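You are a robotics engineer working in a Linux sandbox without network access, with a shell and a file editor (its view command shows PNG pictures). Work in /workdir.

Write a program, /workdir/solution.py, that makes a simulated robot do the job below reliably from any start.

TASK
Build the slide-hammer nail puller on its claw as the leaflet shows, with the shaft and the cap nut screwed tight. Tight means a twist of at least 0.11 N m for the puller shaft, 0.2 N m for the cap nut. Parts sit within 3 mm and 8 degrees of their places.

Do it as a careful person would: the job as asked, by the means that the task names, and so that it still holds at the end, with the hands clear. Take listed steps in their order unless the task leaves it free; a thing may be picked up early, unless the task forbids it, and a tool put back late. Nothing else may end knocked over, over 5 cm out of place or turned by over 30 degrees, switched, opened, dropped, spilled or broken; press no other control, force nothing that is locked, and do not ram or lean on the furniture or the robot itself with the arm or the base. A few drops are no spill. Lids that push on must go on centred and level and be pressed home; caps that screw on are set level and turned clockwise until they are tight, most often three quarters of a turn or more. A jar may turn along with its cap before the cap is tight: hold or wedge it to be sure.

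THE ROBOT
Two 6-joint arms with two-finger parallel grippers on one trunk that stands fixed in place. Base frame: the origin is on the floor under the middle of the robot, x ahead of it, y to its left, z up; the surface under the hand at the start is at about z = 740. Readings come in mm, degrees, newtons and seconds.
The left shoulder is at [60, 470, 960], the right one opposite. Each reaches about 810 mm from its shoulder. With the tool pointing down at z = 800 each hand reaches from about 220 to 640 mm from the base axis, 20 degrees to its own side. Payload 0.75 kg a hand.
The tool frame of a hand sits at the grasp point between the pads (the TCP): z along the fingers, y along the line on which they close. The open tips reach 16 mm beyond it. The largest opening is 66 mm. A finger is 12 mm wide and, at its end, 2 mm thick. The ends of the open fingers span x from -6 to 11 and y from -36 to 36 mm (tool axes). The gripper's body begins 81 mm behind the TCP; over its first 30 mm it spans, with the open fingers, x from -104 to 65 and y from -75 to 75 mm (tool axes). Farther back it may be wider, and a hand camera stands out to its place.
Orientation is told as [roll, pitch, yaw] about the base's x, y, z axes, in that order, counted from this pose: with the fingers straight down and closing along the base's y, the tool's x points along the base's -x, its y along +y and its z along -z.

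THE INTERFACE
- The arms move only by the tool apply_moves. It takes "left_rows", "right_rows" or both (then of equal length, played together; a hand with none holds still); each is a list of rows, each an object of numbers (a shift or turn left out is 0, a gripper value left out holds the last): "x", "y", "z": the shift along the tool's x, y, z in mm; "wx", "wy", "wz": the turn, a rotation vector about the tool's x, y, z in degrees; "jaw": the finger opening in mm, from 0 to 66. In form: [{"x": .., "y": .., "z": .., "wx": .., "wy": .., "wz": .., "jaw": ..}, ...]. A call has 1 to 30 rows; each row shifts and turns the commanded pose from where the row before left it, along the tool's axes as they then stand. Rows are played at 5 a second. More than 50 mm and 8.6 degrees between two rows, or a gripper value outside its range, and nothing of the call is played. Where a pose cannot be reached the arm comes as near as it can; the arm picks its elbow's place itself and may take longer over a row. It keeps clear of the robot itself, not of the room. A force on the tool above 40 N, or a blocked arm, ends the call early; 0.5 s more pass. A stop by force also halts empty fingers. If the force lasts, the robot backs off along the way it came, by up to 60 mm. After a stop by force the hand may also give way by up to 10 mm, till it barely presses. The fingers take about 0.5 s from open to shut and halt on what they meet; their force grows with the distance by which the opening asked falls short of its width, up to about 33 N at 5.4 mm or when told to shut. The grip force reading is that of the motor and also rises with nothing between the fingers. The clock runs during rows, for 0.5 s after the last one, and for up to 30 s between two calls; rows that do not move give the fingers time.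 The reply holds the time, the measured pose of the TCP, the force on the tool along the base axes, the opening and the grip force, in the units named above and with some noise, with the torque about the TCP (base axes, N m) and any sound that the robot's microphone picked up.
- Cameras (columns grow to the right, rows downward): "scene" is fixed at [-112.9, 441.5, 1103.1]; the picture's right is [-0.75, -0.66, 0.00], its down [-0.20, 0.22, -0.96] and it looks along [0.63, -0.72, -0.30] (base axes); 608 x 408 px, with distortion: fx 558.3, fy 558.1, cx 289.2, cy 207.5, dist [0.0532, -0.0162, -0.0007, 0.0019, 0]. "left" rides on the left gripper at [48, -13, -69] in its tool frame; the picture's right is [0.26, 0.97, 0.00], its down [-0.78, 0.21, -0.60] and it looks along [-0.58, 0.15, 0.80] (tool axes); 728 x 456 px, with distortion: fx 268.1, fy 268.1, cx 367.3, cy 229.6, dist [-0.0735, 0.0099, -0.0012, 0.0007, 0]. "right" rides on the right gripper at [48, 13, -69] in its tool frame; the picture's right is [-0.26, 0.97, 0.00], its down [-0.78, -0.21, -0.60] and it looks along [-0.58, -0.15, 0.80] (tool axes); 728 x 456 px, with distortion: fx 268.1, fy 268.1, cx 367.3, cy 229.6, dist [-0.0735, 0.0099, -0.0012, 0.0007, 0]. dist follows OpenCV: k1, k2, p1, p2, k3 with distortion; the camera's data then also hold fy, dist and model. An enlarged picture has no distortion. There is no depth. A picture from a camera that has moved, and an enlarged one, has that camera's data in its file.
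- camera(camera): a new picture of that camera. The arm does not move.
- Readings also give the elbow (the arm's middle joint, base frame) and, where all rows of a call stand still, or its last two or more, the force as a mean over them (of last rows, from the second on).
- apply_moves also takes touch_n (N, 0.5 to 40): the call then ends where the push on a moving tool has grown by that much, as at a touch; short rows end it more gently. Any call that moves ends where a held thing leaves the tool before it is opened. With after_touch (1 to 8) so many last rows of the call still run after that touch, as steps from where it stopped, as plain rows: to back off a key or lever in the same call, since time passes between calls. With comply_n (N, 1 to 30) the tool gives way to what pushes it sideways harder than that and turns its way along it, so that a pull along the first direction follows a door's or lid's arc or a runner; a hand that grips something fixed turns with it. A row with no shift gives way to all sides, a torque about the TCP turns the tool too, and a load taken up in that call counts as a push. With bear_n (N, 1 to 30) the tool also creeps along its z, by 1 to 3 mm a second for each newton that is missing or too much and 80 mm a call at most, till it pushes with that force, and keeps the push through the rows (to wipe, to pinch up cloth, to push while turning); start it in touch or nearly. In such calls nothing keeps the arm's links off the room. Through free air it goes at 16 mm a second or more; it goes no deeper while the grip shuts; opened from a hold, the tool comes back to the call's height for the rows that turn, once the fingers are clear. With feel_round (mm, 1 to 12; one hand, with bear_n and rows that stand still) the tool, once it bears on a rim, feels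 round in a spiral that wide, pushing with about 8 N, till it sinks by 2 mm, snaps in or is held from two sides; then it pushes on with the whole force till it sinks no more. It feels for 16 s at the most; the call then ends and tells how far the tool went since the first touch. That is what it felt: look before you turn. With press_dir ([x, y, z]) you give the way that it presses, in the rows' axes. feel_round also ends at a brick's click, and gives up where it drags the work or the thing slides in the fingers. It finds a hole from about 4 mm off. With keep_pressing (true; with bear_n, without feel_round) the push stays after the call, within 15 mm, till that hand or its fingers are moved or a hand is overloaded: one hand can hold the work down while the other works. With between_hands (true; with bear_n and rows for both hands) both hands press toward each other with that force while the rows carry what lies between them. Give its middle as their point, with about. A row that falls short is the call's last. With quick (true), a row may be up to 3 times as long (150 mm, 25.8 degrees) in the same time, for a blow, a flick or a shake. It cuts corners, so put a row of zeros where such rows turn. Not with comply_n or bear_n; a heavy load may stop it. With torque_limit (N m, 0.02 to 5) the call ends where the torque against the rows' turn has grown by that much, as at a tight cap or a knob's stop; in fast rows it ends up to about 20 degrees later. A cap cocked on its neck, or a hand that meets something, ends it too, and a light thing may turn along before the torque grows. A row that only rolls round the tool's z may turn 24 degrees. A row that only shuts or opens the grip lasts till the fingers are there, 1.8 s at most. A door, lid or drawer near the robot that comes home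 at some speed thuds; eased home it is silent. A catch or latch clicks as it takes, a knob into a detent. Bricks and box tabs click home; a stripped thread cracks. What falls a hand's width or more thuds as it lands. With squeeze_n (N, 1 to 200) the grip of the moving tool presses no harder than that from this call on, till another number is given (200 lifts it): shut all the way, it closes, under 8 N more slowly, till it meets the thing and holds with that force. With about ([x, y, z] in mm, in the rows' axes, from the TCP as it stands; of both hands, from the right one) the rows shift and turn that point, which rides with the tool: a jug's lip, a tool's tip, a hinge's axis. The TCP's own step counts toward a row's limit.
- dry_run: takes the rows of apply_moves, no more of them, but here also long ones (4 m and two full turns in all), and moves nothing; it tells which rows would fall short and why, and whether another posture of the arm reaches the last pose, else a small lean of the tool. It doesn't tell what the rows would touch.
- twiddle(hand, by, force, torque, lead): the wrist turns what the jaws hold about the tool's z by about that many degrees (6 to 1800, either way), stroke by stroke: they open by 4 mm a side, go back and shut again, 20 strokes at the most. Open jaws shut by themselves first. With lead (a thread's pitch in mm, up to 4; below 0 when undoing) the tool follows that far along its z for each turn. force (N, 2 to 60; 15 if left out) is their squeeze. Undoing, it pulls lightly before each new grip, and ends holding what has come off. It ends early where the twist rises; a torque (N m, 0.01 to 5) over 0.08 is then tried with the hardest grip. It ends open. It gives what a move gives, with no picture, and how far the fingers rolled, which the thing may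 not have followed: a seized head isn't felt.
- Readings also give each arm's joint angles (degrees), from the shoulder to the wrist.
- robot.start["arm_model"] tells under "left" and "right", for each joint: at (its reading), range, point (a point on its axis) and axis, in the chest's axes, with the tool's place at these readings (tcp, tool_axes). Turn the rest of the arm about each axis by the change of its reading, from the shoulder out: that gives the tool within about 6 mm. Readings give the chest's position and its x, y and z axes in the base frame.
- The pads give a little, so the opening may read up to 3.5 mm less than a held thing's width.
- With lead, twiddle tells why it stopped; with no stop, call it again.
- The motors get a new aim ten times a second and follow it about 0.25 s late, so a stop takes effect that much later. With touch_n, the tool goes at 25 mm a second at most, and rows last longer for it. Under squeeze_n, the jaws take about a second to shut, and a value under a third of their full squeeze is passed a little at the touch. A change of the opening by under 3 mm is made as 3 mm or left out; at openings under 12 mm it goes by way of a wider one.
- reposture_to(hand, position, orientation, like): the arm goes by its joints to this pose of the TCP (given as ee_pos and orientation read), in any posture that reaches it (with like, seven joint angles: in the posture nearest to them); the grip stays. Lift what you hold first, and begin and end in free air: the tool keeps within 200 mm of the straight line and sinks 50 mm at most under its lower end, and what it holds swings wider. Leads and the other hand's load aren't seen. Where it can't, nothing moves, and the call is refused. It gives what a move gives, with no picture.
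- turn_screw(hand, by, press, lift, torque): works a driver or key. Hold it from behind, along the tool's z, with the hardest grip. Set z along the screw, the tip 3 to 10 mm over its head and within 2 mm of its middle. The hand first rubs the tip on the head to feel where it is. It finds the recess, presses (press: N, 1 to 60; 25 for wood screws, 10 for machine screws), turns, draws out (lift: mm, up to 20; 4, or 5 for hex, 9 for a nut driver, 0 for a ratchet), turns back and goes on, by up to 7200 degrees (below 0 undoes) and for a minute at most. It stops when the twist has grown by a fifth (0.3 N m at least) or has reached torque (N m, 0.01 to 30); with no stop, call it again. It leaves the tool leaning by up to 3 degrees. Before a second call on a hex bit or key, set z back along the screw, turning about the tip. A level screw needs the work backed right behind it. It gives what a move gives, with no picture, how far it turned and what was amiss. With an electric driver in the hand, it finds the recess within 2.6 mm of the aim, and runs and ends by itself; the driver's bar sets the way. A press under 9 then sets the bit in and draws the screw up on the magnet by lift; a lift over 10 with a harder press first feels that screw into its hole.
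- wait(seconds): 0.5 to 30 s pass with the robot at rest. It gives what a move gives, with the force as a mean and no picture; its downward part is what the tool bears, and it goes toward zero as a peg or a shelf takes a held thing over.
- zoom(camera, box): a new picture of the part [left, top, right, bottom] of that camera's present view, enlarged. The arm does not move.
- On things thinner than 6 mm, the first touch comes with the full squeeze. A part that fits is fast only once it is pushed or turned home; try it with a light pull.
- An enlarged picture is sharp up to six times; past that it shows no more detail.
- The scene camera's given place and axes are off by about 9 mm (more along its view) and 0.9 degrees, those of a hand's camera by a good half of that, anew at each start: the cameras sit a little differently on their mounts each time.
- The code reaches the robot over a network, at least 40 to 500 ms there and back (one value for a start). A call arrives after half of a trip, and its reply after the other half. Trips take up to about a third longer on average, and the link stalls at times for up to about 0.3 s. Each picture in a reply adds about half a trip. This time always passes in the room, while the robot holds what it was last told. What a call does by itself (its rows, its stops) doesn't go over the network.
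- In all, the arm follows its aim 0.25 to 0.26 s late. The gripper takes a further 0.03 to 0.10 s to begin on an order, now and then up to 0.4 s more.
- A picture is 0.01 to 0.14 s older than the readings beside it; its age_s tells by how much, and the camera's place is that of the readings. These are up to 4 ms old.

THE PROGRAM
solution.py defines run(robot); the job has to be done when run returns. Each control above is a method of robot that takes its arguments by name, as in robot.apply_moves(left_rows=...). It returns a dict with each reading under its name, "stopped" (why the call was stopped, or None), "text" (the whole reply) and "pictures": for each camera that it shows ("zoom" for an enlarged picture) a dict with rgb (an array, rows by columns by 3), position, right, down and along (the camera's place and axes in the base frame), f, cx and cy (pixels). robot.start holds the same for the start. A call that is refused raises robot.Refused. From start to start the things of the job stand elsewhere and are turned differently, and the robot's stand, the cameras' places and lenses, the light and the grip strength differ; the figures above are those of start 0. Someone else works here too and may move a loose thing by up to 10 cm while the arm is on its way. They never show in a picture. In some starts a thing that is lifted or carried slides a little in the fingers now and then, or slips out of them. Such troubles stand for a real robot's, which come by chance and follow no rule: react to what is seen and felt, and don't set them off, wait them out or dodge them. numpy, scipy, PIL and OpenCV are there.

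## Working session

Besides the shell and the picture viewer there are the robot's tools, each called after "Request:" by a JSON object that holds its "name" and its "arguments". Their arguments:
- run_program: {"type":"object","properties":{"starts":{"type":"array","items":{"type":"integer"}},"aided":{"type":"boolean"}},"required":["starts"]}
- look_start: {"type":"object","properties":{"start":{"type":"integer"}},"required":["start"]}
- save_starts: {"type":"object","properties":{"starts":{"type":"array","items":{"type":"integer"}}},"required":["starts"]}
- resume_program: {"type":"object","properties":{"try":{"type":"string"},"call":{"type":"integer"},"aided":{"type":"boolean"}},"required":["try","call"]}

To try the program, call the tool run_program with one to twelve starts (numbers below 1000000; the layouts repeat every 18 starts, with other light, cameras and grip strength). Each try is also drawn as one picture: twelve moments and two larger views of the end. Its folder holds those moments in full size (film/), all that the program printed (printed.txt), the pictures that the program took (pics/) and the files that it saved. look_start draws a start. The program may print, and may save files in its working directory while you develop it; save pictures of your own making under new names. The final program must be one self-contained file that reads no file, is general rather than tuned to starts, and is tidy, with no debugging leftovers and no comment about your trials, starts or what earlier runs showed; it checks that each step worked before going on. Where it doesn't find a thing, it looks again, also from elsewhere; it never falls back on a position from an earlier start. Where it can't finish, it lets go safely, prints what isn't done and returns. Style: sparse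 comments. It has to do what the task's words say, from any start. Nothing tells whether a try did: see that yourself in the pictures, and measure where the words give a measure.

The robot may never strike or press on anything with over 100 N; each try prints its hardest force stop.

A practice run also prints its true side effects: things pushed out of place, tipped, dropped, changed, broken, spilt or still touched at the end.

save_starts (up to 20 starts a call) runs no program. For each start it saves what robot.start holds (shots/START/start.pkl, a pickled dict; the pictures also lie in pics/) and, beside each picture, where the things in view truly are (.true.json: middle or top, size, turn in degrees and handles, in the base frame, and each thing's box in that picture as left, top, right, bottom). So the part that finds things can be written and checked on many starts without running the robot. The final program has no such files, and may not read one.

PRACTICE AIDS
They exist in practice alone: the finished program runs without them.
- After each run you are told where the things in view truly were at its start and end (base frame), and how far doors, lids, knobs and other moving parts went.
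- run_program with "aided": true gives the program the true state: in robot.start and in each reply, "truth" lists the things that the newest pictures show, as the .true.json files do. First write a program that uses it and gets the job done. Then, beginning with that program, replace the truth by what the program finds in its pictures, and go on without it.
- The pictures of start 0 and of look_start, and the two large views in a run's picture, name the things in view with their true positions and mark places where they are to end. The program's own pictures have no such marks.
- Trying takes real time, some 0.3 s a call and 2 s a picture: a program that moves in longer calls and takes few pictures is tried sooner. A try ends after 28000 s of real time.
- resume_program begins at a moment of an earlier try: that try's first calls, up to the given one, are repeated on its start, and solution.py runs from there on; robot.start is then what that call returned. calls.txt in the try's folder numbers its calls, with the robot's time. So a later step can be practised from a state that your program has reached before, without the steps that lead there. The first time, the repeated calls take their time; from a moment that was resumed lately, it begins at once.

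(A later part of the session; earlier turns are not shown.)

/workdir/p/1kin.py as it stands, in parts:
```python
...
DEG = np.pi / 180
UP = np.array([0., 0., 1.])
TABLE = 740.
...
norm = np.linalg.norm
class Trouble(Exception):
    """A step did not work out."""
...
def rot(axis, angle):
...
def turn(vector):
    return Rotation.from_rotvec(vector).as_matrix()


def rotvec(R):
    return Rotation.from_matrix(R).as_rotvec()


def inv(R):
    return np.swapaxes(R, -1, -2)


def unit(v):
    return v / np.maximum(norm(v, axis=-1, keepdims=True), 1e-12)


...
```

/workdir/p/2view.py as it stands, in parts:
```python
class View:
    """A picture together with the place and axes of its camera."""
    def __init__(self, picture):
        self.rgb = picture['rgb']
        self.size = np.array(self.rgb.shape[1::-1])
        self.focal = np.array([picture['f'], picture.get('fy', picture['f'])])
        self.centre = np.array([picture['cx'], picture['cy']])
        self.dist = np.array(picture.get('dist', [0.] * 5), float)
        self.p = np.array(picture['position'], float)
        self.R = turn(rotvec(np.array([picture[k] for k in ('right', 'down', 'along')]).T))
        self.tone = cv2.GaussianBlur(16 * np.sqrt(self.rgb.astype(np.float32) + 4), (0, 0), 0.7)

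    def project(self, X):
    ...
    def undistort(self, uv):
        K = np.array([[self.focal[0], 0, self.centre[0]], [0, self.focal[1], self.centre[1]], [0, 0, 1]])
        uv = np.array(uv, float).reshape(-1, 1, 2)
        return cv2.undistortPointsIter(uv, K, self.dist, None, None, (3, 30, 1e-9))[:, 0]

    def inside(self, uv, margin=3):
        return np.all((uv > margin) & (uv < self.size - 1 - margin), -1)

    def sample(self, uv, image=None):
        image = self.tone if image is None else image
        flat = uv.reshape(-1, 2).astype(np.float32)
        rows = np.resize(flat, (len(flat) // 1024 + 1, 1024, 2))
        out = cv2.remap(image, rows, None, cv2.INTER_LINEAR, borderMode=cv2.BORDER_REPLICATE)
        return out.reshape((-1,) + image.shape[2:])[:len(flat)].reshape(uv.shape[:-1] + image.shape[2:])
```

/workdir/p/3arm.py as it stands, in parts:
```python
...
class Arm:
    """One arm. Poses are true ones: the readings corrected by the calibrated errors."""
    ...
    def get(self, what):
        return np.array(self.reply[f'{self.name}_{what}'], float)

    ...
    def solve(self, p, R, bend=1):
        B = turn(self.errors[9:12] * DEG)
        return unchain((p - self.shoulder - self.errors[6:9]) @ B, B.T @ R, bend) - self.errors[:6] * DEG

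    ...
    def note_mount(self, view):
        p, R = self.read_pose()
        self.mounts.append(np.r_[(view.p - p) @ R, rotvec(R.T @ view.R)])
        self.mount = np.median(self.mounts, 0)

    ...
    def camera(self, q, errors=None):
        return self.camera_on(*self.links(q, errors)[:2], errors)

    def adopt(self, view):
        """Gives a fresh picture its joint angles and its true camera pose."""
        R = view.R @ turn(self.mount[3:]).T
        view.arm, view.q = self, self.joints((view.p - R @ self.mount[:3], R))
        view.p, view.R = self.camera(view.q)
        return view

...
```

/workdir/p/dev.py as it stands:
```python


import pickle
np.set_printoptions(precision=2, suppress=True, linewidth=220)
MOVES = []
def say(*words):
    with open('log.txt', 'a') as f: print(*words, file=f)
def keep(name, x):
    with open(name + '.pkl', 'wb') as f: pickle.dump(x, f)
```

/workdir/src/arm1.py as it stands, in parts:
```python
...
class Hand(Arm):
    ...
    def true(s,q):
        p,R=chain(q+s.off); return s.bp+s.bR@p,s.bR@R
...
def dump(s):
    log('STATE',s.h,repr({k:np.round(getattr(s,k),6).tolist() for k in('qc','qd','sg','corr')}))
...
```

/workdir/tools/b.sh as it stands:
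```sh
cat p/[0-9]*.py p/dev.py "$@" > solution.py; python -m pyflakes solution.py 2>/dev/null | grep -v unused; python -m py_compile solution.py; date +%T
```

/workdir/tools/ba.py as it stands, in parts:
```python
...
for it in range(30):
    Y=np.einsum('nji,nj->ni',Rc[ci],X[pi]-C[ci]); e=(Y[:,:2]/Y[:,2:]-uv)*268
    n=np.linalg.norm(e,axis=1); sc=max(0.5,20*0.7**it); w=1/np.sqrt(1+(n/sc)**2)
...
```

```bash
cd /workdir
cat > p/4cal.py <<'E'


# ---------------------------------------------------------------- calibration

def mask_fingers(views):
    """Marks what the open fingers leave free: they are dark in most of a hand's pictures."""
    grey = np.median([cv2.cvtColor(v.rgb, cv2.COLOR_RGB2GRAY) for v in views], 0)
    dark = ndimage.binary_opening(grey < 0.55 * np.median(grey[:len(grey) // 4]), iterations=2)
    return (~ndimage.binary_dilation(ndimage.binary_closing(np.pad(dark, 9, 'edge'), iterations=8)[9:-9, 9:-9],
                                     iterations=6)).astype(np.uint8)


def feature_tracks(views):
    """Picture number, point number and undistorted place of features seen three times or more."""
    sift = cv2.SIFT_create(1800, contrastThreshold=0.01, enable_precise_upscale=True)
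    places, looks = [], []
    for v in views:
        keys, look = sift.detectAndCompute(cv2.cvtColor(v.rgb, cv2.COLOR_RGB2GRAY), v.arm.free)
        places.append(v.undistort([k.pt for k in keys]))
        looks.append(np.sqrt(look / look.sum(1, keepdims=True)))
    first = np.cumsum([0] + [len(p) for p in places])
    links = []
    for i, j in itertools.combinations(range(len(views)), 2):
        like = looks[i] @ looks[j].T
        a, b = np.arange(len(like)), like.argmax(1)
        best, mutual = like[a, b], like.argmax(0)[b] == a
        like[a, b] = 0
        good = mutual & (1 - best < 0.6 * (1 - like.max(1)))
        a, b = a[good], b[good]
        if len(a) < 20:
            continue
        E, kept = cv2.findEssentialMat(places[i][a], places[j][b], np.eye(3), cv2.RANSAC, 0.999, 0.003)
        if E is None or E.shape != (3, 3) or kept.sum() < 18:
            continue
        if min(norm(rotvec(R @ views[i].R.T @ views[j].R)) for R in cv2.decomposeEssentialMat(E)[:2]) < 14 * DEG:
            links.append(np.c_[a + first[i], b + first[j]][kept[:, 0] > 0])
    if not links:
        raise Trouble('the pictures of the bench do not match')
    links = np.concatenate(links).T
    point = connected_components(sparse.coo_matrix((np.ones(links.shape[1]), links), (first[-1],) * 2), False)[1]
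    view = np.repeat(np.arange(len(views)), np.diff(first))
    count = np.bincount(point)
    distinct = np.bincount(np.unique(np.c_[point, view], axis=0)[:, 0])
    good = ((count >= 3) & (count == distinct))[point]
    return view[good], np.unique(point[good], return_inverse=True)[1], np.concatenate(places)[good]


def blocks(values, columns, width):
    """A sparse matrix with one small block in each block row."""
    n, rows, cols = values.shape
    return sparse.bsr_matrix((values, columns, np.arange(n + 1)), (n * rows, width * cols)).tocsr()


def calibrate(arms, views):
    """Bundle adjustment of both arms' joint zeros, shoulder poses and camera mounts."""
    view, point, seen = feature_tracks(views)
    n, m = len(views), point.max() + 1
    spread = np.r_[np.tile(np.repeat([1, 2.5, 1.5, .3, 5, .7], 3), 2), np.tile(np.repeat([.25, .04], 3), n)]
    x = np.r_[arms[0].errors, arms[1].errors, np.zeros(6 * n)]

    def cameras(x):
        errors = dict(zip(arms, x[:36].reshape(2, 18)))
        P, R = map(np.array, zip(*(v.arm.camera(v.q, errors[v.arm]) for v in views)))
        slip = x[36:].reshape(n, 6)
        return P + slip[:, :3], turn(slip[:, 3:] * DEG) @ R

    def per_point(values):
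        total = np.zeros((m,) + values.shape[1:])
        np.add.at(total, point, values)
        return total

    P, R = cameras(x)
    moved = (cameras(x + 0.01 * step) for step in np.eye(len(x))[:36])
    basis = np.c_[np.array([np.c_[p - P, rotvec(r @ inv(R)) / DEG].ravel() / 0.01 for p, r in moved]).T, np.eye(6 * n)]
    rays = unit(np.einsum('nij,nj->ni', R[view], np.c_[seen, np.ones(len(seen))]))
    across = np.eye(3) - rays[:, :, None] * rays[:, None]
    X = np.linalg.solve(per_point(across) + 1e-6 * np.eye(3), per_point(across @ P[view, :, None]))[..., 0]
    sound = (np.linalg.eigvalsh(per_point(across))[:, 0] > 0.03)[point]
    for step in range(28):
        arm = X[point] - P[view]
        Y = np.einsum('nji,nj->ni', R[view], arm)
        sound &= (per_point(1. * (Y[:, 2] < 60)) == 0)[point]
        Y[:, 2] = np.maximum(Y[:, 2], 60)
        miss = (Y[:, :2] / Y[:, 2:] - seen) * views[0].focal
        weight = sound / np.hypot(1, norm(miss, axis=1) / max(0.5, 20 * 0.75 ** step)) / 0.4
        J = np.concatenate([np.broadcast_to(np.eye(2), (len(Y), 2, 2)), -Y[:, :2, None] / Y[:, 2:, None]], 2)
        J = J @ inv(R[view]) * (weight * views[0].focal[0] / Y[:, 2])[:, None, None]
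        A, B = blocks(np.concatenate([-J, np.cross(J, arm[:, None]) * DEG], 2), view, n), blocks(J, point, m)
        V = blocks(np.linalg.inv(per_point(inv(J) @ J) + 1e-4 * np.eye(3)), np.arange(m), m)
        W, e = A.T @ B, (miss * weight[:, None]).ravel()
        S, g = (A.T @ A - W @ V @ W.T).toarray(), A.T @ e - W @ (V @ (B.T @ e))
        dx = -np.linalg.solve(basis.T @ S @ basis + np.diag(spread ** -2), basis.T @ g + x / spread ** 2)
        X -= (V @ (B.T @ e + W.T @ (basis @ dx))).reshape(m, 3)
        x += dx
        P, R = cameras(x)
    arms[0].errors, arms[1].errors = x[:18], x[18:36]
    for v, p, r in zip(views, P, R):
        v.p, v.R = p, r
    support = np.bincount(view, sound & (norm(miss, axis=1) < 1), n)
    say('calibration', support.astype(int), np.median(norm(miss, axis=1)).round(2), 'slip', x[36:].reshape(n, 6).std(0), '\n', x[:18], '\n', x[18:36])  #dbg
    return all(sum(s > 25 for s, v in zip(support, views) if v.arm is a) >= 7 for a in arms)
E
cat > tools/off.py <<'E'
import glob,json,time,sys,pickle
exec(''.join(open(f).read() for f in sorted(glob.glob('/workdir/p/[0-9]*.py'))+['/workdir/p/dev.py']))
say=print
def truth(k):
    T={}
    for f in glob.glob(f'/workdir/shots/{k%18}/pics/*.true.json'):
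        d=json.load(open(f))
        for t in (d if isinstance(d,list) else d.get('things',d)): T[(t['name'],tuple(t.get('centre',t.get('middle'))))]=1
    return [(n,np.array(c)) for n,c in sorted(T)]
class Rb: pass
def load(k,cal=True):
    f=sorted(glob.glob(f'/workdir/runs/*_start{k}/survey.pkl'))[-1]; start,out=pickle.load(open(f,'rb')); rb=Rb(); rb.start=start
    arms=[Arm(rb,h) for h in('left','right')]; A={a.name:a for a in arms}; views=[]
    for h,r,pic in out: A[h].reply=r; A[h].note_mount(View(pic))
    for h,r,pic in out: A[h].reply=r; views.append(A[h].adopt(View(pic)))
    for a in arms: a.free=mask_fingers([v for v in views if v.arm is a])
    c=f'/tmp/cal{k}.pkl'
    if cal=='new' or not glob.glob(c):
        t=time.time(); print(k,calibrate(arms,views),round(time.time()-t,1),'s'); pickle.dump(([a.errors for a in arms],[(v.p,v.R) for v in views]),open(c,'wb'))
    E,PR=pickle.load(open(c,'rb'))
    for a,e in zip(arms,E): a.errors=e
    for v,(p,R) in zip(views,PR): v.p,v.R=p,R
    return arms,views
def save(ims,f='/tmp/a.png',W=1500):
    x=y=h=0;pos=[]; ims=[np.clip(i if i.ndim==3 else np.dstack([i]*3),0,255).astype(np.uint8) for i in ims]
    for i in ims:
        if x+i.shape[1]>W: x=0;y+=h;h=0
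        pos.append((x,y));x+=i.shape[1]+3;h=max(h,i.shape[0]+3)
    M=np.zeros((y+h,max(p[0]+i.shape[1] for p,i in zip(pos,ims)),3),np.uint8)
    for (x,y),i in zip(pos,ims): M[y:y+i.shape[0],x:x+i.shape[1]]=i
    cv2.imwrite(f,M[...,::-1])
ALL=[0,1,3,5,7,9,11,13,15,16]
E
cat > /tmp/t.py <<'E'
exec(open('/workdir/tools/off.py').read())
for k in ALL[:4]: arms,views=load(k,'new')
save([cv2.resize(v.rgb*(0.4+0.6*v.arm.free[...,None]),None,fx=.4,fy=.4,interpolation=cv2.INTER_AREA) for v in views[:5]+views[11:21]])
E
python /tmp/t.py
```

```text
calibration [264 135 146 207 382 165 241 305 149  54 270 146 151  95 230 234 109 246 210  85  62 199] 0.23 slip [0.12 0.12 0.11 0.02 0.02 0.02] 
 [-0.23  0.68  0.02 -0.1  -1.93  1.95  0.1  -1.15  0.3  -0.09 -0.41 -0.02 -2.15  1.12  8.73  0.27 -0.03  0.14] 
 [ 0.39 -0.2   0.05 -2.36 -0.65  0.77 -0.1   1.15 -0.3  -0.12  0.38  0.04 -1.66 -0.71 -1.76  0.26  0.58  0.07]
0 True 14.0 s
calibration [287 172 163 288 421 160 298 312 180  71 284 286 173 164 272 350 132 317 248 101  73 259] 0.22 slip [0.15 0.12 0.13 0.02 0.02 0.02] 
 [ 0.43 -0.01  0.1  -0.72  0.32 -1.65  0.14  0.93  0.03 -0.08  0.07  0.04  5.76  0.47 -8.57 -0.39 -0.63 -0.16] 
 [ 0.09  0.06  0.43  0.61 -1.81 -1.51 -0.14 -0.93 -0.03  0.03 -0.15  0.01  0.11  0.95  6.39  0.16  0.08 -0.13]
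1 True 12.2 s
calibration [265 145 152 284 400 176 330 365 146  54 279 214 165 158 234 354 176 340 249  68  84 257] 0.23 slip [0.16 0.13 0.15 0.01 0.03 0.02] 
 [-0.48 -0.49  0.25  3.58  1.1   0.86  0.15 -2.29 -0.08  0.33  0.01 -0.04  3.43 -0.89 -1.45  0.24 -0.26  0.07] 
 [ 1.53 -0.03 -0.53 -3.48 -0.72  1.34 -0.15  2.29  0.08 -0.15  0.06  0.14 -2.92 -0.69  4.34  0.57 -0.54  0.1 ]
3 True 13.2 s
calibration [315 166 157 268 440 182 328 354 169  64 308 278 198 153 235 354 135 317 204 119  76 264] 0.25 slip [0.12 0.12 0.11 0.02 0.01 0.02] 
 [ 0.52  0.09  0.06 -2.14 -1.73 -1.52 -0.03  1.29  0.24 -0.28  0.05  0.05  0.01  0.38  6.45 -0.34  0.51 -0.13] 
 [-0.48  0.31 -0.22  1.07 -0.2  -2.62  0.03 -1.29 -0.24  0.13 -0.08 -0.04  1.16  3.56 -7.33 -0.01  0.25 -0.26]
5 True 12.4 s
```

View /tmp/a.png

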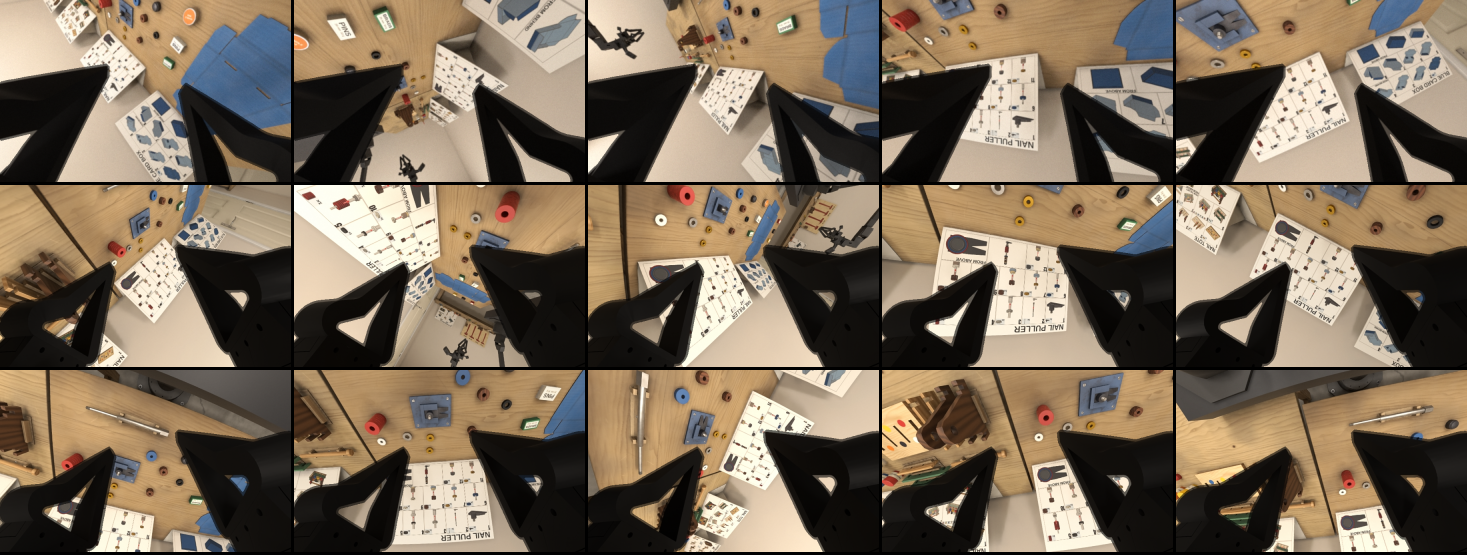

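```bash
cd /workdir; cat > /tmp/t.py <<'E'
exec(open('/workdir/tools/off.py').read())
say=lambda *a:None
ims=[]
for k in ALL: 
    arms,views=load(k)
    if k not in(0,1,9,13,15,16): continue
    gx,gy=np.meshgrid(np.arange(190,720,1.),np.arange(-420,340,1.),indexing='ij'); X=np.dstack([gx,gy,gx*0+750]); L=[]
    for v in views:
        uv=v.project(X); d=unit(v.p-X); ok=v.inside(uv)&(v.sample(uv,v.arm.free)>0)&(d[...,2]>.6)
        L.append(np.where(ok[...,None],v.sample(uv,v.rgb).astype(np.float32),np.nan))
    n=np.isfinite(np.array(L)[...,0]).sum(0); print(k,[int(n[int(c[0]-190),int(c[1]+420)]) for nm,c in truth(k) if 190<c[0]<720 and -420<c[1]<339])
    ims.append(cv2.resize(np.nan_to_num(np.nanmedian(L,0)),None,fx=.9,fy=.9,interpolation=cv2.INTER_AREA))
save(ims[:4],W=1400)
E
python /tmp/t.py 2>&1 | grep -v -i warn
```

```text
0 [6, 6, 7, 6, 5, 5, 8, 11, 4, 8, 6, 10, 6, 8]
1 [3, 10, 11, 7, 6, 7, 12, 8, 9, 4, 12, 7, 8, 6, 6]
7 True 13.6 s
9 True 11.9 s
9 [3, 7, 10, 6, 9, 6, 8, 12, 5, 5, 6, 12, 6, 11]
11 True 14.5 s
13 True 11.2 s
13 [8, 10, 5, 13, 8, 13, 12, 7, 10, 4, 5, 8, 8, 5, 7]
15 True 12.3 s
15 [11, 11, 7, 12, 3, 14, 9, 13, 6, 12, 7, 5, 5, 6, 6, 11]
16 True 11.3 s
16 [13, 11, 9, 10, 6, 11, 13, 5, 11, 9, 9, 5, 5, 7, 7]
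```

View /tmp/a.png

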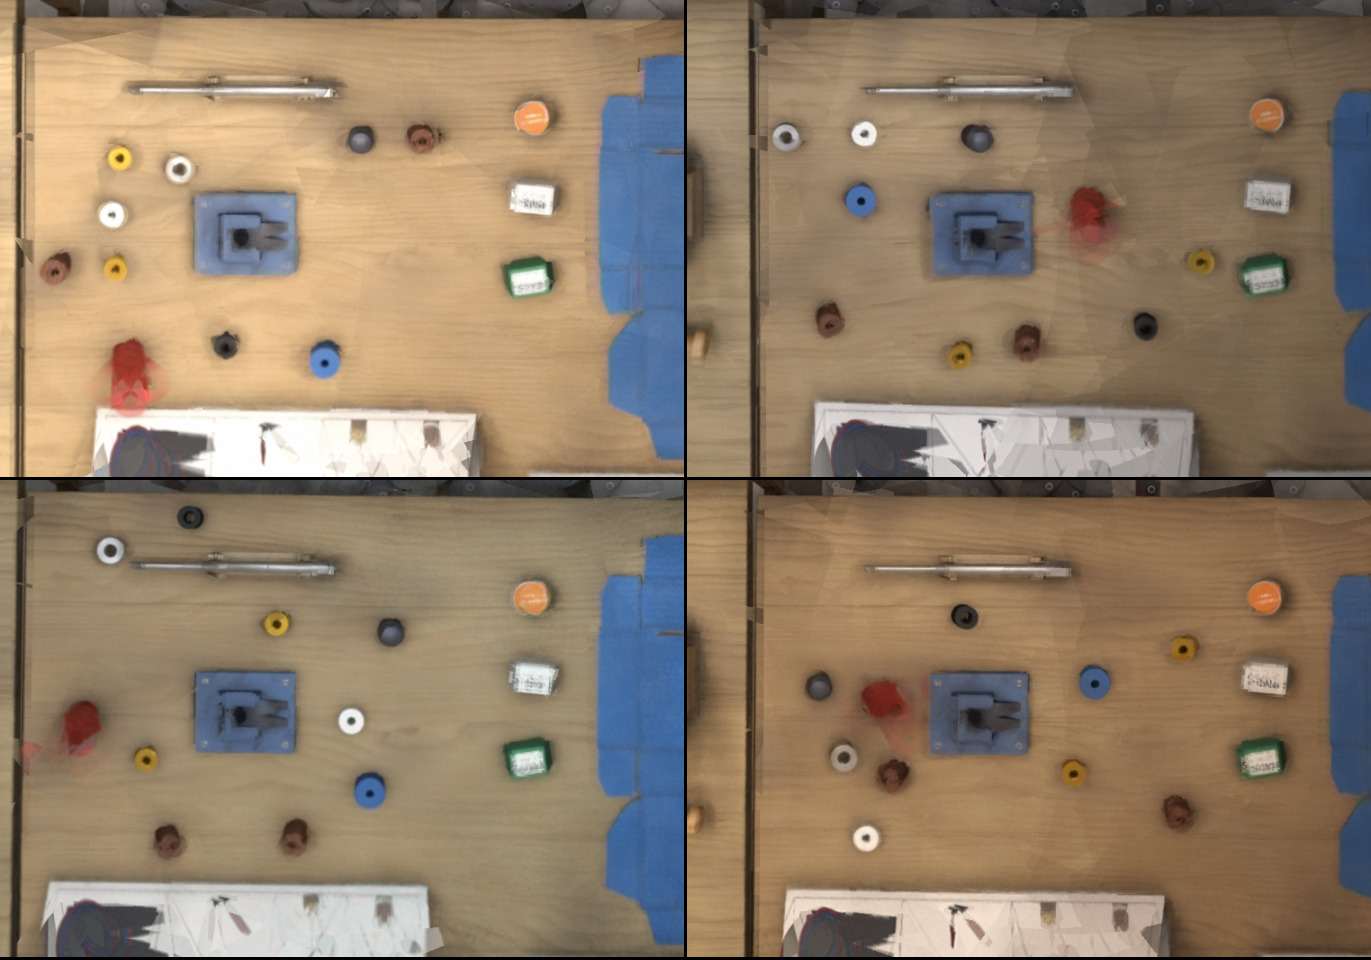

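```bash
cd /workdir; cat > p/5fit.py <<'E'


# ---------------------------------------------------------------- fitting turned shapes to edges

def frame(axis):
    x = unit(np.cross([0., 1, 0] if abs(axis[1]) < 0.7 else [1., 0, 0], axis))
    return np.array([x, np.cross(axis, x), axis]).T


def outline(profile, eye):
    """Points, tangents and weights of the edges that an eye sees; all in the shape's own axes."""
    profile = np.array(profile, float)
    step = np.diff(profile, axis=0)
    normal = unit(np.c_[step[:, 1], -step[:, 0]])
    X, T, weight = [], [], []
    for k, (r, z) in enumerate(profile[1:-1]):
        count = int(np.clip(2.4 * r, 16, 40))
        angle = (np.arange(count) + 0.5) * 2 * np.pi / count + k
        out = np.c_[np.cos(angle), np.sin(angle), 0 * angle]
        rim = r * out + z * UP
        facing = sum(1 * (np.sum((n[0] * out + n[1] * UP) * (eye - rim), 1) > 0) for n in normal[k:k + 2])
        hollow = normal[k] @ step[k + 1] > 0
        X.append(rim)
        T.append(np.cross(UP, out))
        weight.append(np.array([0, 0 if hollow else 1, 0.4])[facing])
    for (r, z), (dr, dz) in zip(profile, step):
        if dz > 2 and norm(eye[:2]) > r + 10:
            t = np.linspace(0, 1, int(np.clip(dz / 1.5, 4, 24)) + 2)[1:-1, None]
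            for side in (-1, 1):
                angle = np.arctan2(eye[1], eye[0]) + side * np.arccos(r / norm(eye[:2]))
                out = np.array([np.cos(angle), np.sin(angle), 0])
                X.append((r + dr * t) * out + (z + dz * t) * UP)
                T.append(0 * t + unit(dr * out + dz * UP))
                weight.append(np.full(len(t), 1.5))
    X, T, weight = map(np.concatenate, (X, T, weight))
    return X[weight > 0], T[weight > 0], weight[weight > 0]


def fit(profile, views, origin, axis=UP, shift=(4, 4, 4), lean=0, hidden=None):
    """Searches the pose in which a turned shape lies best on the pictures' edges.

    Returns its origin, its axis and the share of its outline that was found.
    """
    origin, own = np.array(origin, float), frame(axis)
    span = np.r_[shift, lean * DEG, lean * DEG] + 1e-6
    pivot = np.mean(np.array(profile)[:, 1]) * UP
    rng = np.random.default_rng(0)

    def posed(u):
        R = own @ turn(np.r_[(u * span)[3:], 0])
        return origin + (u * span)[:3] + own @ pivot - R @ pivot, R

    def scores(u, trials, blur):
        p, R = posed(u)
        total, weights = np.zeros(len(trials)), 1e-9
        for v in views:
            X, T, weight = outline(profile, (v.p - p) @ R)
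            uv = v.project(p + X @ R.T)
            keep = v.shows(uv) & ~(hidden(v, p + X @ R.T) if hidden else np.zeros(len(X), bool))
            if keep.any():
                X, T, weight, uv = X[keep], T[keep], weight[keep], uv[keep]
                J = [(v.project(a + X @ A.T) - uv) * 20 for a, A in map(posed, u + 0.05 * np.eye(5))]
                t = unit(v.project(p + (X + 0.05 * T) @ R.T) - uv)
                field = v.edges(blur * v.focal[0] / norm(p + R @ pivot - v.p))
                z = v.sample(uv.astype(np.float32) + np.tensordot(np.float32(trials - u), np.float32(J), 1), field)
                contrast = np.sqrt(np.maximum(z[..., 0] * (t[:, 1] ** 2 - t[:, 0] ** 2) - z[..., 1] * 2 * t.prod(1), 0))
                total += contrast / (contrast + 18) @ weight
                weights += weight.sum()
        return total / weights

    best = np.zeros(5)
    trials = rng.uniform(-1, 1, (6000 // max(1, len(views) // 2), 5))
    coarse = max(0.4, 0.14 * max(shift))
    for blur in np.maximum(coarse * np.array([1, 1, .6, .4, .25, .1, .1]), 0.2):
        value = scores(best, trials, blur) - 0.006 * np.sum(trials ** 2, 1)
        elite = trials[np.argsort(-value)[:25]]
        best = elite[0]
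        trials = elite[rng.integers(0, 10, 900)] + rng.normal(size=(900, 5)) * (0.5 * elite.std(0) + 0.01)
        trials = np.r_[elite, np.clip(trials, -1.2, 1.2)]
    best = elite[:12].mean(0)
    p, R = posed(best)
    return p, R[:, 2], scores(best, best[None], 0.25)[0]
E
python - <<'E'
s=open('p/2view.py').read()
s=s.replace("""        self.tone = cv2.GaussianBlur(16 * np.sqrt(self.rgb.astype(np.float32) + 4), (0, 0), 0.7)
""","""        self.free = np.ones(self.rgb.shape[:2], np.uint8)
        self.fields = {}
""")
s=s[:s.index("    def inside(")]+'''    def sample(self, uv, image):
        flat = uv.reshape(-1, 2).astype(np.float32)
        rows = np.resize(flat, (len(flat) // 1024 + 1, 1024, 2))
        out = cv2.remap(image, rows, None, cv2.INTER_LINEAR)
        return out.reshape((-1,) + image.shape[2:])[:len(flat)].reshape(uv.shape[:-1] + image.shape[2:])

    def shows(self, uv):
        return np.all((uv > 2) & (uv < self.size - 3), -1) & (self.sample(uv, self.free) > 0)

    def edges(self, blur):
        """Squared colour contrast per pixel, as a vector at twice the angle of the edge's normal."""
        blur = 0.8 * 1.4 ** round(np.log(max(blur, 0.8) / 0.8) / np.log(1.4))
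        if blur not in self.fields:
            tone = cv2.GaussianBlur(16 * np.sqrt(self.rgb.astype(np.float32) + 4), (0, 0), blur)
            gy, gx = (g * np.float32(2.5 * blur) for g in np.gradient(tone, axis=(0, 1)))
            self.fields = dict(list(self.fields.items())[-1:])
            self.fields[blur] = np.dstack([np.sum(gx * gx - gy * gy, 2), np.sum(2 * gx * gy, 2)])
        return self.fields[blur]
'''
open('p/2view.py','w').write(s)
s=open('p/4cal.py').read().replace("v.arm.free)","v.free)"); open('p/4cal.py','w').write(s)
s=open('tools/off.py').read().replace("    c=f'/tmp/cal","    for v in views: v.free=v.arm.free\n    c=f'/tmp/cal"); open('tools/off.py','w').write(s)
E
cat > /tmp/t.py <<'E'
exec(open('/workdir/tools/off.py').read())
DIM={'anvil ring':(30,9,13),'rubber buffer':(26,10,13),'sliding weight':(38,58,13),'stop collar':(34,12,9),'brass ferrule':(26,9,9),'leather grip':(28,19,9),'white spacer':(28,8,9),'cap nut':(28,20,0)}
def prof(n):
    d,h,b=DIM[n];R=d/2;b=b/2
    if not b: return [(0,0),(R-1,0),(R,1),(R,16),(10.75,20),(0,20)]
    return [(b,0),(R-.8,0),(R,.8),(R,h-.8),(R-.8,h),(b+1,h),(b,h-1),(b,h-2)]
COL={}
for k in ALL:
    arms,views=load(k); E=[];P=[]; t=time.time(); S=[]
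    for n,c in truth(k):
        if n in DIM:
            o=np.r_[c[:2],740]; V=[v for v in views if v.shows(v.project(o)) and unit(v.p-o)[2]>.5]
            p,a,s=fit(prof(n),V,o,shift=(8,8,4)); E.append(p-o);P.append(o);S.append(s)
            d,h,b=DIM[n]; an=np.arange(24)*15*DEG; u=np.c_[np.cos(an),np.sin(an),0*an]
            for v in V:
                f=lambda X:np.log(np.median(v.sample(v.project(X),v.rgb),0)+8.)
                w=f(np.r_[p+u*40,p+u*55]); g=lambda c:[c.mean(),c[0]-c[1],c[2]-c[1]]
                COL.setdefault(n,[]).append([k]+g(f(p+h*UP+u*(d+b)/4)-w)+g(f(p+h*UP+u*b/5)-w))
    E=np.array(E);P=np.array(P); A=np.c_[np.ones(len(P)),(P[:,:2]-[450,-80])/100]; co=np.linalg.lstsq(A,E,rcond=None)[0]
    print(k,round(time.time()-t,1),'z',co[:,2],'res',(E-A@co).std(0),'xy',co[:,0],co[:,1],'S',np.min(S).round(2),np.max(S).round(2))
for n,c in COL.items():
    c=np.array(c); m=np.array([np.median(c[c[:,0]==k,1:],0) for k in ALL if (c[:,0]==k).any()]); print(n,m.mean(0),m.std(0),'single',c[:,1:4].std(0))
E
python /tmp/t.py
```

```text
0 2.4 z [-2.41 -0.2  -0.22] res [0.31 0.29 0.47] xy [ 2.68 -0.1   0.4 ] [-2.67 -0.52 -0.15] S 0.69 0.76
1 2.5 z [-1.86 -0.03  0.05] res [0.25 0.18 0.49] xy [ 2.53 -0.01 -0.45] [1.97 0.69 0.01] S 0.64 0.77
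3 1.6 z [ 0.97  0.27 -0.16] res [0.25 0.33 0.37] xy [ 2.06 -0.01 -0.91] [ 3.34  0.79 -0.01] S 0.62 0.78
5 2.1 z [-1.64 -0.11 -0.2 ] res [0.21 0.22 0.53] xy [ 2.22 -0.06  0.3 ] [-1.27 -0.13 -0.08] S 0.6 0.73
7 2.1 z [-1.53 -0.27  0.19] res [0.2  0.28 0.44] xy [-3.44 -0.01  1.09] [-4.37 -0.95 -0.12] S 0.61 0.76
9 1.9 z [ 0.97  0.5  -0.05] res [0.23 0.27 0.5 ] xy [-0.51 -0.01  1.31] [-2.98 -1.37 -0.16] S 0.68 0.75
11 2.0 z [-0.59  0.37 -0.07] res [0.33 0.28 0.44] xy [-3.54  0.04  0.09] [-0.53 -0.48 -0.11] S 0.6 0.72
13 1.7 z [-0.43  0.13  0.03] res [0.27 0.17 0.55] xy [1.46 0.31 0.73] [-2.21 -0.7  -0.09] S 0.64 0.74
15 2.0 z [-2.76 -0.73 -0.03] res [0.29 0.11 0.6 ] xy [ 0.37  0.07 -0.57] [ 1.67  0.74 -0.04] S 0.63 0.73
16 2.0 z [ 3.37  1.01 -0.1 ] res [0.26 0.3  0.5 ] xy [ 7.69 -0.    0.06] [-0.1   0.03  0.14] S 0.64 0.78
anvil ring [ 0.25 -0.13  0.21 -0.79 -0.02  0.05] [0.15 0.01 0.01 0.1  0.02 0.02] single [0.19 0.06 0.02]
brass ferrule [-0.26  0.09 -0.69 -1.45  0.25 -1.11] [0.04 0.01 0.03 0.08 0.03 0.16] single [0.3  0.04 0.11]
cap nut [-0.44 -0.14  0.28 -0.32 -0.15  0.29] [0.05 0.01 0.01 0.07 0.01 0.01] single [0.15 0.05 0.04]
leather grip [-0.45  0.19  0.04 -1.71  0.37 -0.14] [0.03 0.01 0.01 0.08 0.02 0.04] single [0.14 0.04 0.04]
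rubber buffer [-0.82 -0.12  0.23 -1.64 -0.06  0.14] [0.07 0.01 0.02 0.37 0.02 0.05] single [0.26 0.04 0.05]
sliding weight [-0.18  0.66  0.18 -1.61  1.09  0.11] [0.06 0.03 0.01 0.11 0.06 0.03] single [0.43 0.22 0.05]
stop collar [-0.17 -0.5   0.62 -1.39 -0.69  0.76] [0.05 0.03 0.03 0.08 0.12 0.05] single [0.09 0.04 0.03]
white spacer [ 0.54 -0.16  0.24 -0.44 -0.11  0.16] [0.04 0.03 0.02 0.19 0.03 0.03] single [0.34 0.04 0.03]
```

```bash
cd /workdir; python - <<'E'
s=open('p/5fit.py').read()
s=s.replace("return origin + (u * span)[:3] + own @ pivot - R @ pivot, R","return origin + own @ ((u * span)[:3] + pivot) - R @ pivot, R")
s=s.replace("coarse = max(0.4, 0.14 * max(shift))","coarse = max(0.4, 0.14 * np.median(shift))")
open('p/5fit.py','w').write(s)
E
cat > p/6bench.py <<'E'


# ---------------------------------------------------------------- the parts and the bench

class Part:
    """A turned part. Its origin is the middle of its lower face; colour is relative to the bench's wood."""

    def __init__(self, name, width, height, bore, colour, profile=None):
        self.name, self.radius, self.height, self.bore, self.colour = name, width / 2, height, bore / 2, np.array(colour)
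        r, b = self.radius, self.bore
        self.profile = profile or [(b, 2), (b, 1), (b + 1, 0), (r - .8, 0), (r, .8), (r, height - .8), (r - .8, height),
                                   (b + 1, height), (b, height - 1), (b, height - 2)]
        self.origin, self.axis, self.loose = None, UP, True

    def middle(self):
        return self.origin + self.axis * self.height / 2


ROD = [(6, 23), (6, 145), (4, 145), (4, 220), (3.8, 220), (3.8, 230), (3, 231), (0, 231)]
STUD = [(10, -22), (10, -12), (3.8, -12), (3.8, -1), (3, 0), (0, 0)]
HEX, SHOULDER, STUD_TOP, STUD_LENGTH, PITCH = 22., 145., TABLE + 42, 12., 1.25


def kit():
    """The parts in the leaflet's order."""
    ferrule, grip = (26, 9, 9, (-.26, .09, -.69)), (28, 19, 9, (-.45, .19, .04))
    return [Part('puller shaft', 18, 231, 0, (0, -.12, .2), [(0, 0), (9.2, 0), (9.2, HEX), (6, HEX)] + ROD[1:]),
            Part('anvil ring', 30, 9, 13, (.25, -.13, .21)),
            Part('rubber buffer', 26, 10, 13, (-.82, -.12, .23)),
            Part('sliding weight', 38, 58, 13, (-.18, .66, .18)),
            Part('stop collar', 34, 12, 9, (-.17, -.5, .62)),
            Part('brass ferrule', *ferrule), Part('leather grip', *grip),
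            Part('white spacer', 28, 8, 9, (.54, -.16, .24)),
            Part('leather grip', *grip), Part('brass ferrule', *ferrule),
            Part('cap nut', 28, 20, 0, (-.44, -.14, .28), [(0, 0), (13, 0), (14, 1), (14, 16), (10.75, 20), (0, 20)])]


CELL = 2.
GRID = np.dstack(np.meshgrid(np.arange(120, 800, CELL), np.arange(-600, 600, CELL), indexing='ij'))


def level(z, step=1):
    xy = GRID[::step, ::step]
    return np.dstack([xy, np.full(xy.shape[:2], z)])


def tint(view):
    """Brightness, redness and blueness per pixel, counted from those of the bench's wood."""
    c = np.log(cv2.GaussianBlur(view.rgb.astype(np.float32), (0, 0), 0.7) + 8)
    c = np.dstack([c.mean(2), c[..., 0] - c[..., 1], c[..., 2] - c[..., 1]])
    uv = view.project(level(TABLE, 3))
    bench = view.sample(uv[view.shows(uv)], c)
    warm = bench[(bench[:, 1] > 0) & (bench[:, 1] < 0.5) & (bench[:, 2] < -0.12)]
    return c - (np.median(warm, 0) if len(warm) > 20 else 0)


def top_view(views, z):
    """The median of the pictures' tints, laid out on the level z; NaN where none shows it."""
    X, layers = level(z), []
    for v in views:
        if not hasattr(v, 'tint'):
            v.tint = tint(v).astype(np.float32)
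        uv = v.project(X)
        good = v.shows(uv) & (unit(v.p - X)[..., 2] > 0.5)
        layers.append(np.where(good[..., None], v.sample(uv, v.tint), np.nan))
    layers = np.sort(layers, 0)
    count = np.isfinite(layers).sum(0, keepdims=True)
    return sum(np.take_along_axis(layers, k, 0)[0] for k in (np.maximum(count - 1, 0) // 2, count // 2)) / 2


def likeness(image, colour):
    spread = np.r_[0.45, 0.06 + 0.25 * abs(colour[1:])]
    return np.nan_to_num(np.exp(-0.5 * np.sum(((image - colour) / spread) ** 2, -1))).astype(np.float32)


def peaks(score, count, floor):
    found = np.argwhere((score == ndimage.maximum_filter(score, 11)) & (score > floor))
    return [tuple(at) for at in found[np.argsort(-score[tuple(found.T)])[:count]]]


def best_views(views, point, count=5):
    seeing = [v for v in views if v.shows(v.project(point + 14 * np.r_[np.eye(3), -np.eye(3)])).all()]
    return sorted(seeing, key=lambda v: norm(v.p - point) / v.focal[0] / max(unit(v.p - point)[2], 0.1) ** 0.5)[:count]


def find_upright(parts, views, floor=0.5, avoid=(), rise=1):
    """Places of standing parts by colour and outline: a list of (part, origin)."""
    d = norm(np.dstack(np.mgrid[-14:15, -14:15]) * CELL, axis=2)
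    images, spots = {}, []
    for part in {p.name: p for p in parts}.values():
        z = 10 * round(part.height / 10)
        if z not in images:
            images[z] = top_view(views, TABLE + z)
        face, around = (d > part.bore + 1) & (d < part.radius - 1), (d > part.radius + 3) & (d < part.radius + 11)
        score = cv2.filter2D(likeness(images[z], part.colour), -1, face / face.sum() - around / around.sum())
        for at in peaks(score, 4, 0.12):
            guess = np.r_[GRID[at], TABLE]
            seeing = best_views(views, guess + part.height * UP)
            if seeing and all(norm(guess[:2] - p[:2]) > gap for p, gap in avoid):
                origin, _, share = fit(part.profile, seeing, guess, shift=(6, 6, rise))
                if share > floor:
                    spots.append((part.name, origin, share + 0.15 * score[at]))
    say('spots', [(n[:7], o[:2].round().tolist(), round(float(s), 2)) for n, o, s in spots])  #dbg
    places = [next(i for i, other in enumerate(spots) if norm(other[1] - spot[1]) < 15) for spot in spots]
    worth, which = np.zeros((len(parts), len(spots))), {}
    for (name, origin, value), place in zip(spots, places):
        for i, part in enumerate(parts):
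            if part.name == name and value > worth[i, place]:
                worth[i, place], which[i, place] = value, origin
    return [(parts[i], which[i, j]) for i, j in zip(*linear_sum_assignment(-worth)) if worth[i, j] > 0]


def find_lying(part, views, heights, floor=0.45):
    """The best pose of a part that lies on its side with its axis at one of the heights, or None."""
    offsets = np.dstack(np.mgrid[-60:61, -60:61]) * CELL
    width = 5 if part.height > 100 else part.radius - 3
    options = []
    for z in heights:
        like, angles, score = likeness(top_view(views, z), part.colour), np.arange(0, 180, 6) * DEG, []
        for angle in angles:
            along, across = np.moveaxis(offsets @ rot(2, angle)[:2, :2], 2, 0)
            bars = [1. * ((abs(along) < part.height / 2) & (abs(across - c) < width)) for c in (0, 2 * width + 8, -2 * width - 8)]
            middle, one, other = (cv2.filter2D(like, -1, bar / bar.sum()) for bar in bars)
            score.append(middle - np.maximum(one, other))
        for at in peaks(np.max(score, 0), 2, 0.12):
            guess, angle = np.r_[GRID[at], z], angles[np.argmax(score, 0)[at]]
            seeing = best_views(views, guess, 4)
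            for axis in np.outer([1, -1], rot(2, angle)[:, 0]) if seeing else ():
                origin, axis, _ = fit(part.profile, seeing, guess - axis * part.height / 2, axis,
                                      (5, 5, 4 + part.height / 8), min(20, 900 / part.height))
                options.append(fit(part.profile, seeing, origin, axis, (2, 2, 8), min(8, 300 / part.height)))
    say('lying', [(o.round().tolist(), a.round(2).tolist(), round(float(s), 2)) for o, a, s in options])  #dbg
    best = max(options, key=lambda o: o[2], default=None)
    return best[:2] if best and best[2] > floor else None


def find_plate(views):
    """Middle and corners of the blue plate that holds the claw."""
    blue = ndimage.binary_fill_holes(ndimage.binary_opening(top_view(views, TABLE + 8)[..., 2] > 0.16, iterations=2))
    labels, count = ndimage.label(blue)
    boxes = [cv2.minAreaRect(GRID[labels == k + 1].astype(np.float32)) for k in range(count)]
    box = min(boxes, key=lambda b: norm(np.sort(b[1]) - [90, 110]), default=None)
    if box is None or norm(np.sort(box[1]) - [90, 110]) > 25:
        return None
    return box


def carve(views):
    """Heights, on every third grid line, of all that no picture sees the bench's wood through."""
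    heights = np.full(level(0, 3).shape[:2], TABLE)
    woods = [cv2.erode(v.free * ((norm(v.tint[..., 1:], axis=2) < 0.11) & (v.tint[..., 0] > -0.65)), np.ones((2, 2)))
             for v in views]
    for z in TABLE + np.arange(4, 190, 10):
        solid = sum(v.sample(v.project(level(z, 3)), wood) for v, wood in zip(views, woods)) == 0
        heights[solid & (heights >= z - 15)] = z + 6
    near_edge = np.argmax((heights == TABLE).mean(1) > 0.4)
    heights[:near_edge + 3] = TABLE
    return heights
E
cat > /tmp/t.py <<'E'
exec(open('/workdir/tools/off.py').read())
ims=[]
for k in ALL:
    arms,views=load(k); t=time.time(); parts=kit(); T=truth(k); say=print if k==0 else (lambda *a:None)
    F=find_upright(parts[1:],views,rise=4); t1=time.time()
    d=[min([norm(o[:2]-c[:2]) for n,c in T if n==p.name]) for p,o in F]
    box=find_plate(views); say=print; L=find_lying(parts[0],views,[760]); t2=time.time(); H=carve(views)
    print(k,len(F),np.max(d).round(1),np.round(box[0]),np.round(box[1]),round(box[2],1),[c for n,c in T if n=='puller claw'],np.round([t1-t,t2-t1,time.time()-t2],1))
    ims.append(cv2.resize(cv2.applyColorMap(np.clip(np.sqrt(H-740)*18.5,0,255).astype(np.uint8),cv2.COLORMAP_TURBO)[...,::-1],None,fx=2.4,fy=2.4,interpolation=cv2.INTER_NEAREST))
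save(ims[:9],W=1470)
E
python /tmp/t.py
```

```text
spots [('anvil r', [379.0, -220.0], 0.82), ('anvil r', [431.0, -296.0], 0.74), ('rubber ', [578.0, -170.0], 0.83), ('rubber ', [346.0, -21.0], 0.65), ('sliding', [593.0, -277.0], 0.81), ('stop co', [594.0, -60.0], 0.84), ('brass f', [491.0, -292.0], 0.8), ('brass f', [366.0, -287.0], 0.71), ('leather', [344.0, 48.0], 0.76), ('leather', [488.0, -357.0], 0.76), ('white s', [431.0, -296.0], 0.83), ('white s', [379.0, -221.0], 0.75), ('white s', [322.0, 578.0], 0.63), ('cap nut', [346.0, -19.0], 0.75)]
lying [([283.0, -278.0, 753.0], [0.03, 1.0, 0.05], 0.49), ([288.0, -47.0, 759.0], [-0.03, -1.0, -0.02], 0.5), ([193.0, 387.0, 771.0], [-0.04, 1.0, -0.03], 0.34), ([190.0, 599.0, 761.0], [-0.01, -1.0, 0.06], 0.34)]
0 10 4.5 [ 450. -147.] [114.  92.] 90.0 [array([ 450., -131.,  765.])] [4.8 2.6 0.5]
lying [([283.0, -224.0, 757.0], [0.03, 1.0, 0.03], 0.46), ([287.0, 6.0, 759.0], [0.01, -1.0, -0.0], 0.51), ([185.0, 413.0, 767.0], [-0.03, 1.0, -0.0], 0.3), ([182.0, 614.0, 759.0], [0.0, -1.0, 0.07], 0.34)]
1 10 4.8 [450. -94.] [ 92. 116.] 0.0 [array([450., -81., 765.])] [4.5 2.8 0.6]
lying [([284.0, -223.0, 755.0], [0.02, 1.0, 0.05], 0.44), ([285.0, 7.0, 762.0], [0.0, -1.0, -0.06], 0.47), ([190.0, 249.0, 755.0], [-0.06, 0.99, 0.09], 0.27), ([182.0, 505.0, 771.0], [0.02, -1.0, -0.07], 0.22)]
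3 10 5.5 [451. -92.] [112.  94.] 90.0 [array([450., -81., 765.])] [5.1 2.9 0.6]
lying [([283.0, -226.0, 753.0], [0.03, 1.0, 0.05], 0.47), ([287.0, 4.0, 759.0], [0.0, -1.0, 0.0], 0.51), ([189.0, 389.0, 767.0], [-0.02, 1.0, 0.0], 0.35), ([181.0, 631.0, 755.0], [0.05, -0.99, 0.09], 0.29)]
5 10 3.2 [450. -97.] [114.  92.] 90.0 [array([450., -81., 765.])] [5.1 3.  0.6]
lying [([286.0, -226.0, 758.0], [-0.01, 1.0, 0.02], 0.48), ([282.0, 3.0, 760.0], [-0.01, -1.0, 0.0], 0.51), ([712.0, 256.0, 752.0], [0.01, 1.0, 0.02], 0.48), ([719.0, 468.0, 755.0], [-0.04, -1.0, 0.0], 0.49)]
7 10 7.4 [ 444. -100.] [112.  92.] 90.0 [array([450., -81., 765.])] [5.3 2.7 0.5]
lying [([278.0, -277.0, 753.0], [0.04, 1.0, 0.06], 0.45), ([285.0, -46.0, 760.0], [-0.01, -1.0, 0.01], 0.46), ([191.0, 400.0, 767.0], [-0.01, 1.0, 0.01], 0.34), ([188.0, 630.0, 757.0], [0.02, -1.0, 0.07], 0.27)]
9 10 5.0 [ 447. -148.] [ 94. 112.] 0.0 [array([ 450., -131.,  765.])] [4.9 2.8 0.5]
lying [([276.0, -225.0, 760.0], [0.04, 1.0, 0.01], 0.41), ([281.0, 6.0, 758.0], [0.0, -1.0, 0.01], 0.47), ([706.0, 236.0, 760.0], [0.02, 1.0, -0.03], 0.47), ([713.0, 475.0, 758.0], [-0.03, -1.0, 0.0], 0.5)]
11 10 335.9 [444. -97.] [114.  92.] 90.0 [array([450., -81., 765.])] [4.8 2.8 0.6]
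lying [([291.0, -226.0, 762.0], [-0.01, 1.0, 0.02], 0.48), ([287.0, 4.0, 759.0], [-0.01, -1.0, 0.01], 0.52), ([708.0, 257.0, 761.0], [0.07, 1.0, -0.05], 0.48), ([726.0, 476.0, 754.0], [-0.07, -1.0, 0.03], 0.48)]
13 10 4.5 [449. -98.] [112.  94.] 90.0 [array([450., -81., 765.])] [5.  2.8 0.5]
lying [([382.0, -124.0, 753.0], [0.02, 1.0, 0.04], 0.45), ([373.0, 107.0, 758.0], [0.06, -1.0, 0.01], 0.48), ([810.0, 323.0, 752.0], [-0.06, 1.0, 0.01], 0.45), ([799.0, 554.0, 757.0], [0.02, -1.0, -0.01], 0.47)]
15 10 4.5 [546.   7.] [110.  92.] 90.0 [array([550.,  19., 765.])] [4.9 2.7 0.6]
lying [([338.0, -175.0, 752.0], [0.04, 1.0, 0.05], 0.49), ([343.0, 56.0, 762.0], [-0.02, -1.0, -0.04], 0.49), ([774.0, 313.0, 756.0], [-0.0, 1.0, 0.01], 0.49), ([776.0, 523.0, 761.0], [-0.01, -1.0, -0.01], 0.5)]
16 10 8.5 [509. -46.] [112.  94.] 90.0 [array([500., -31., 765.])] [5.3 3.  0.5]
```

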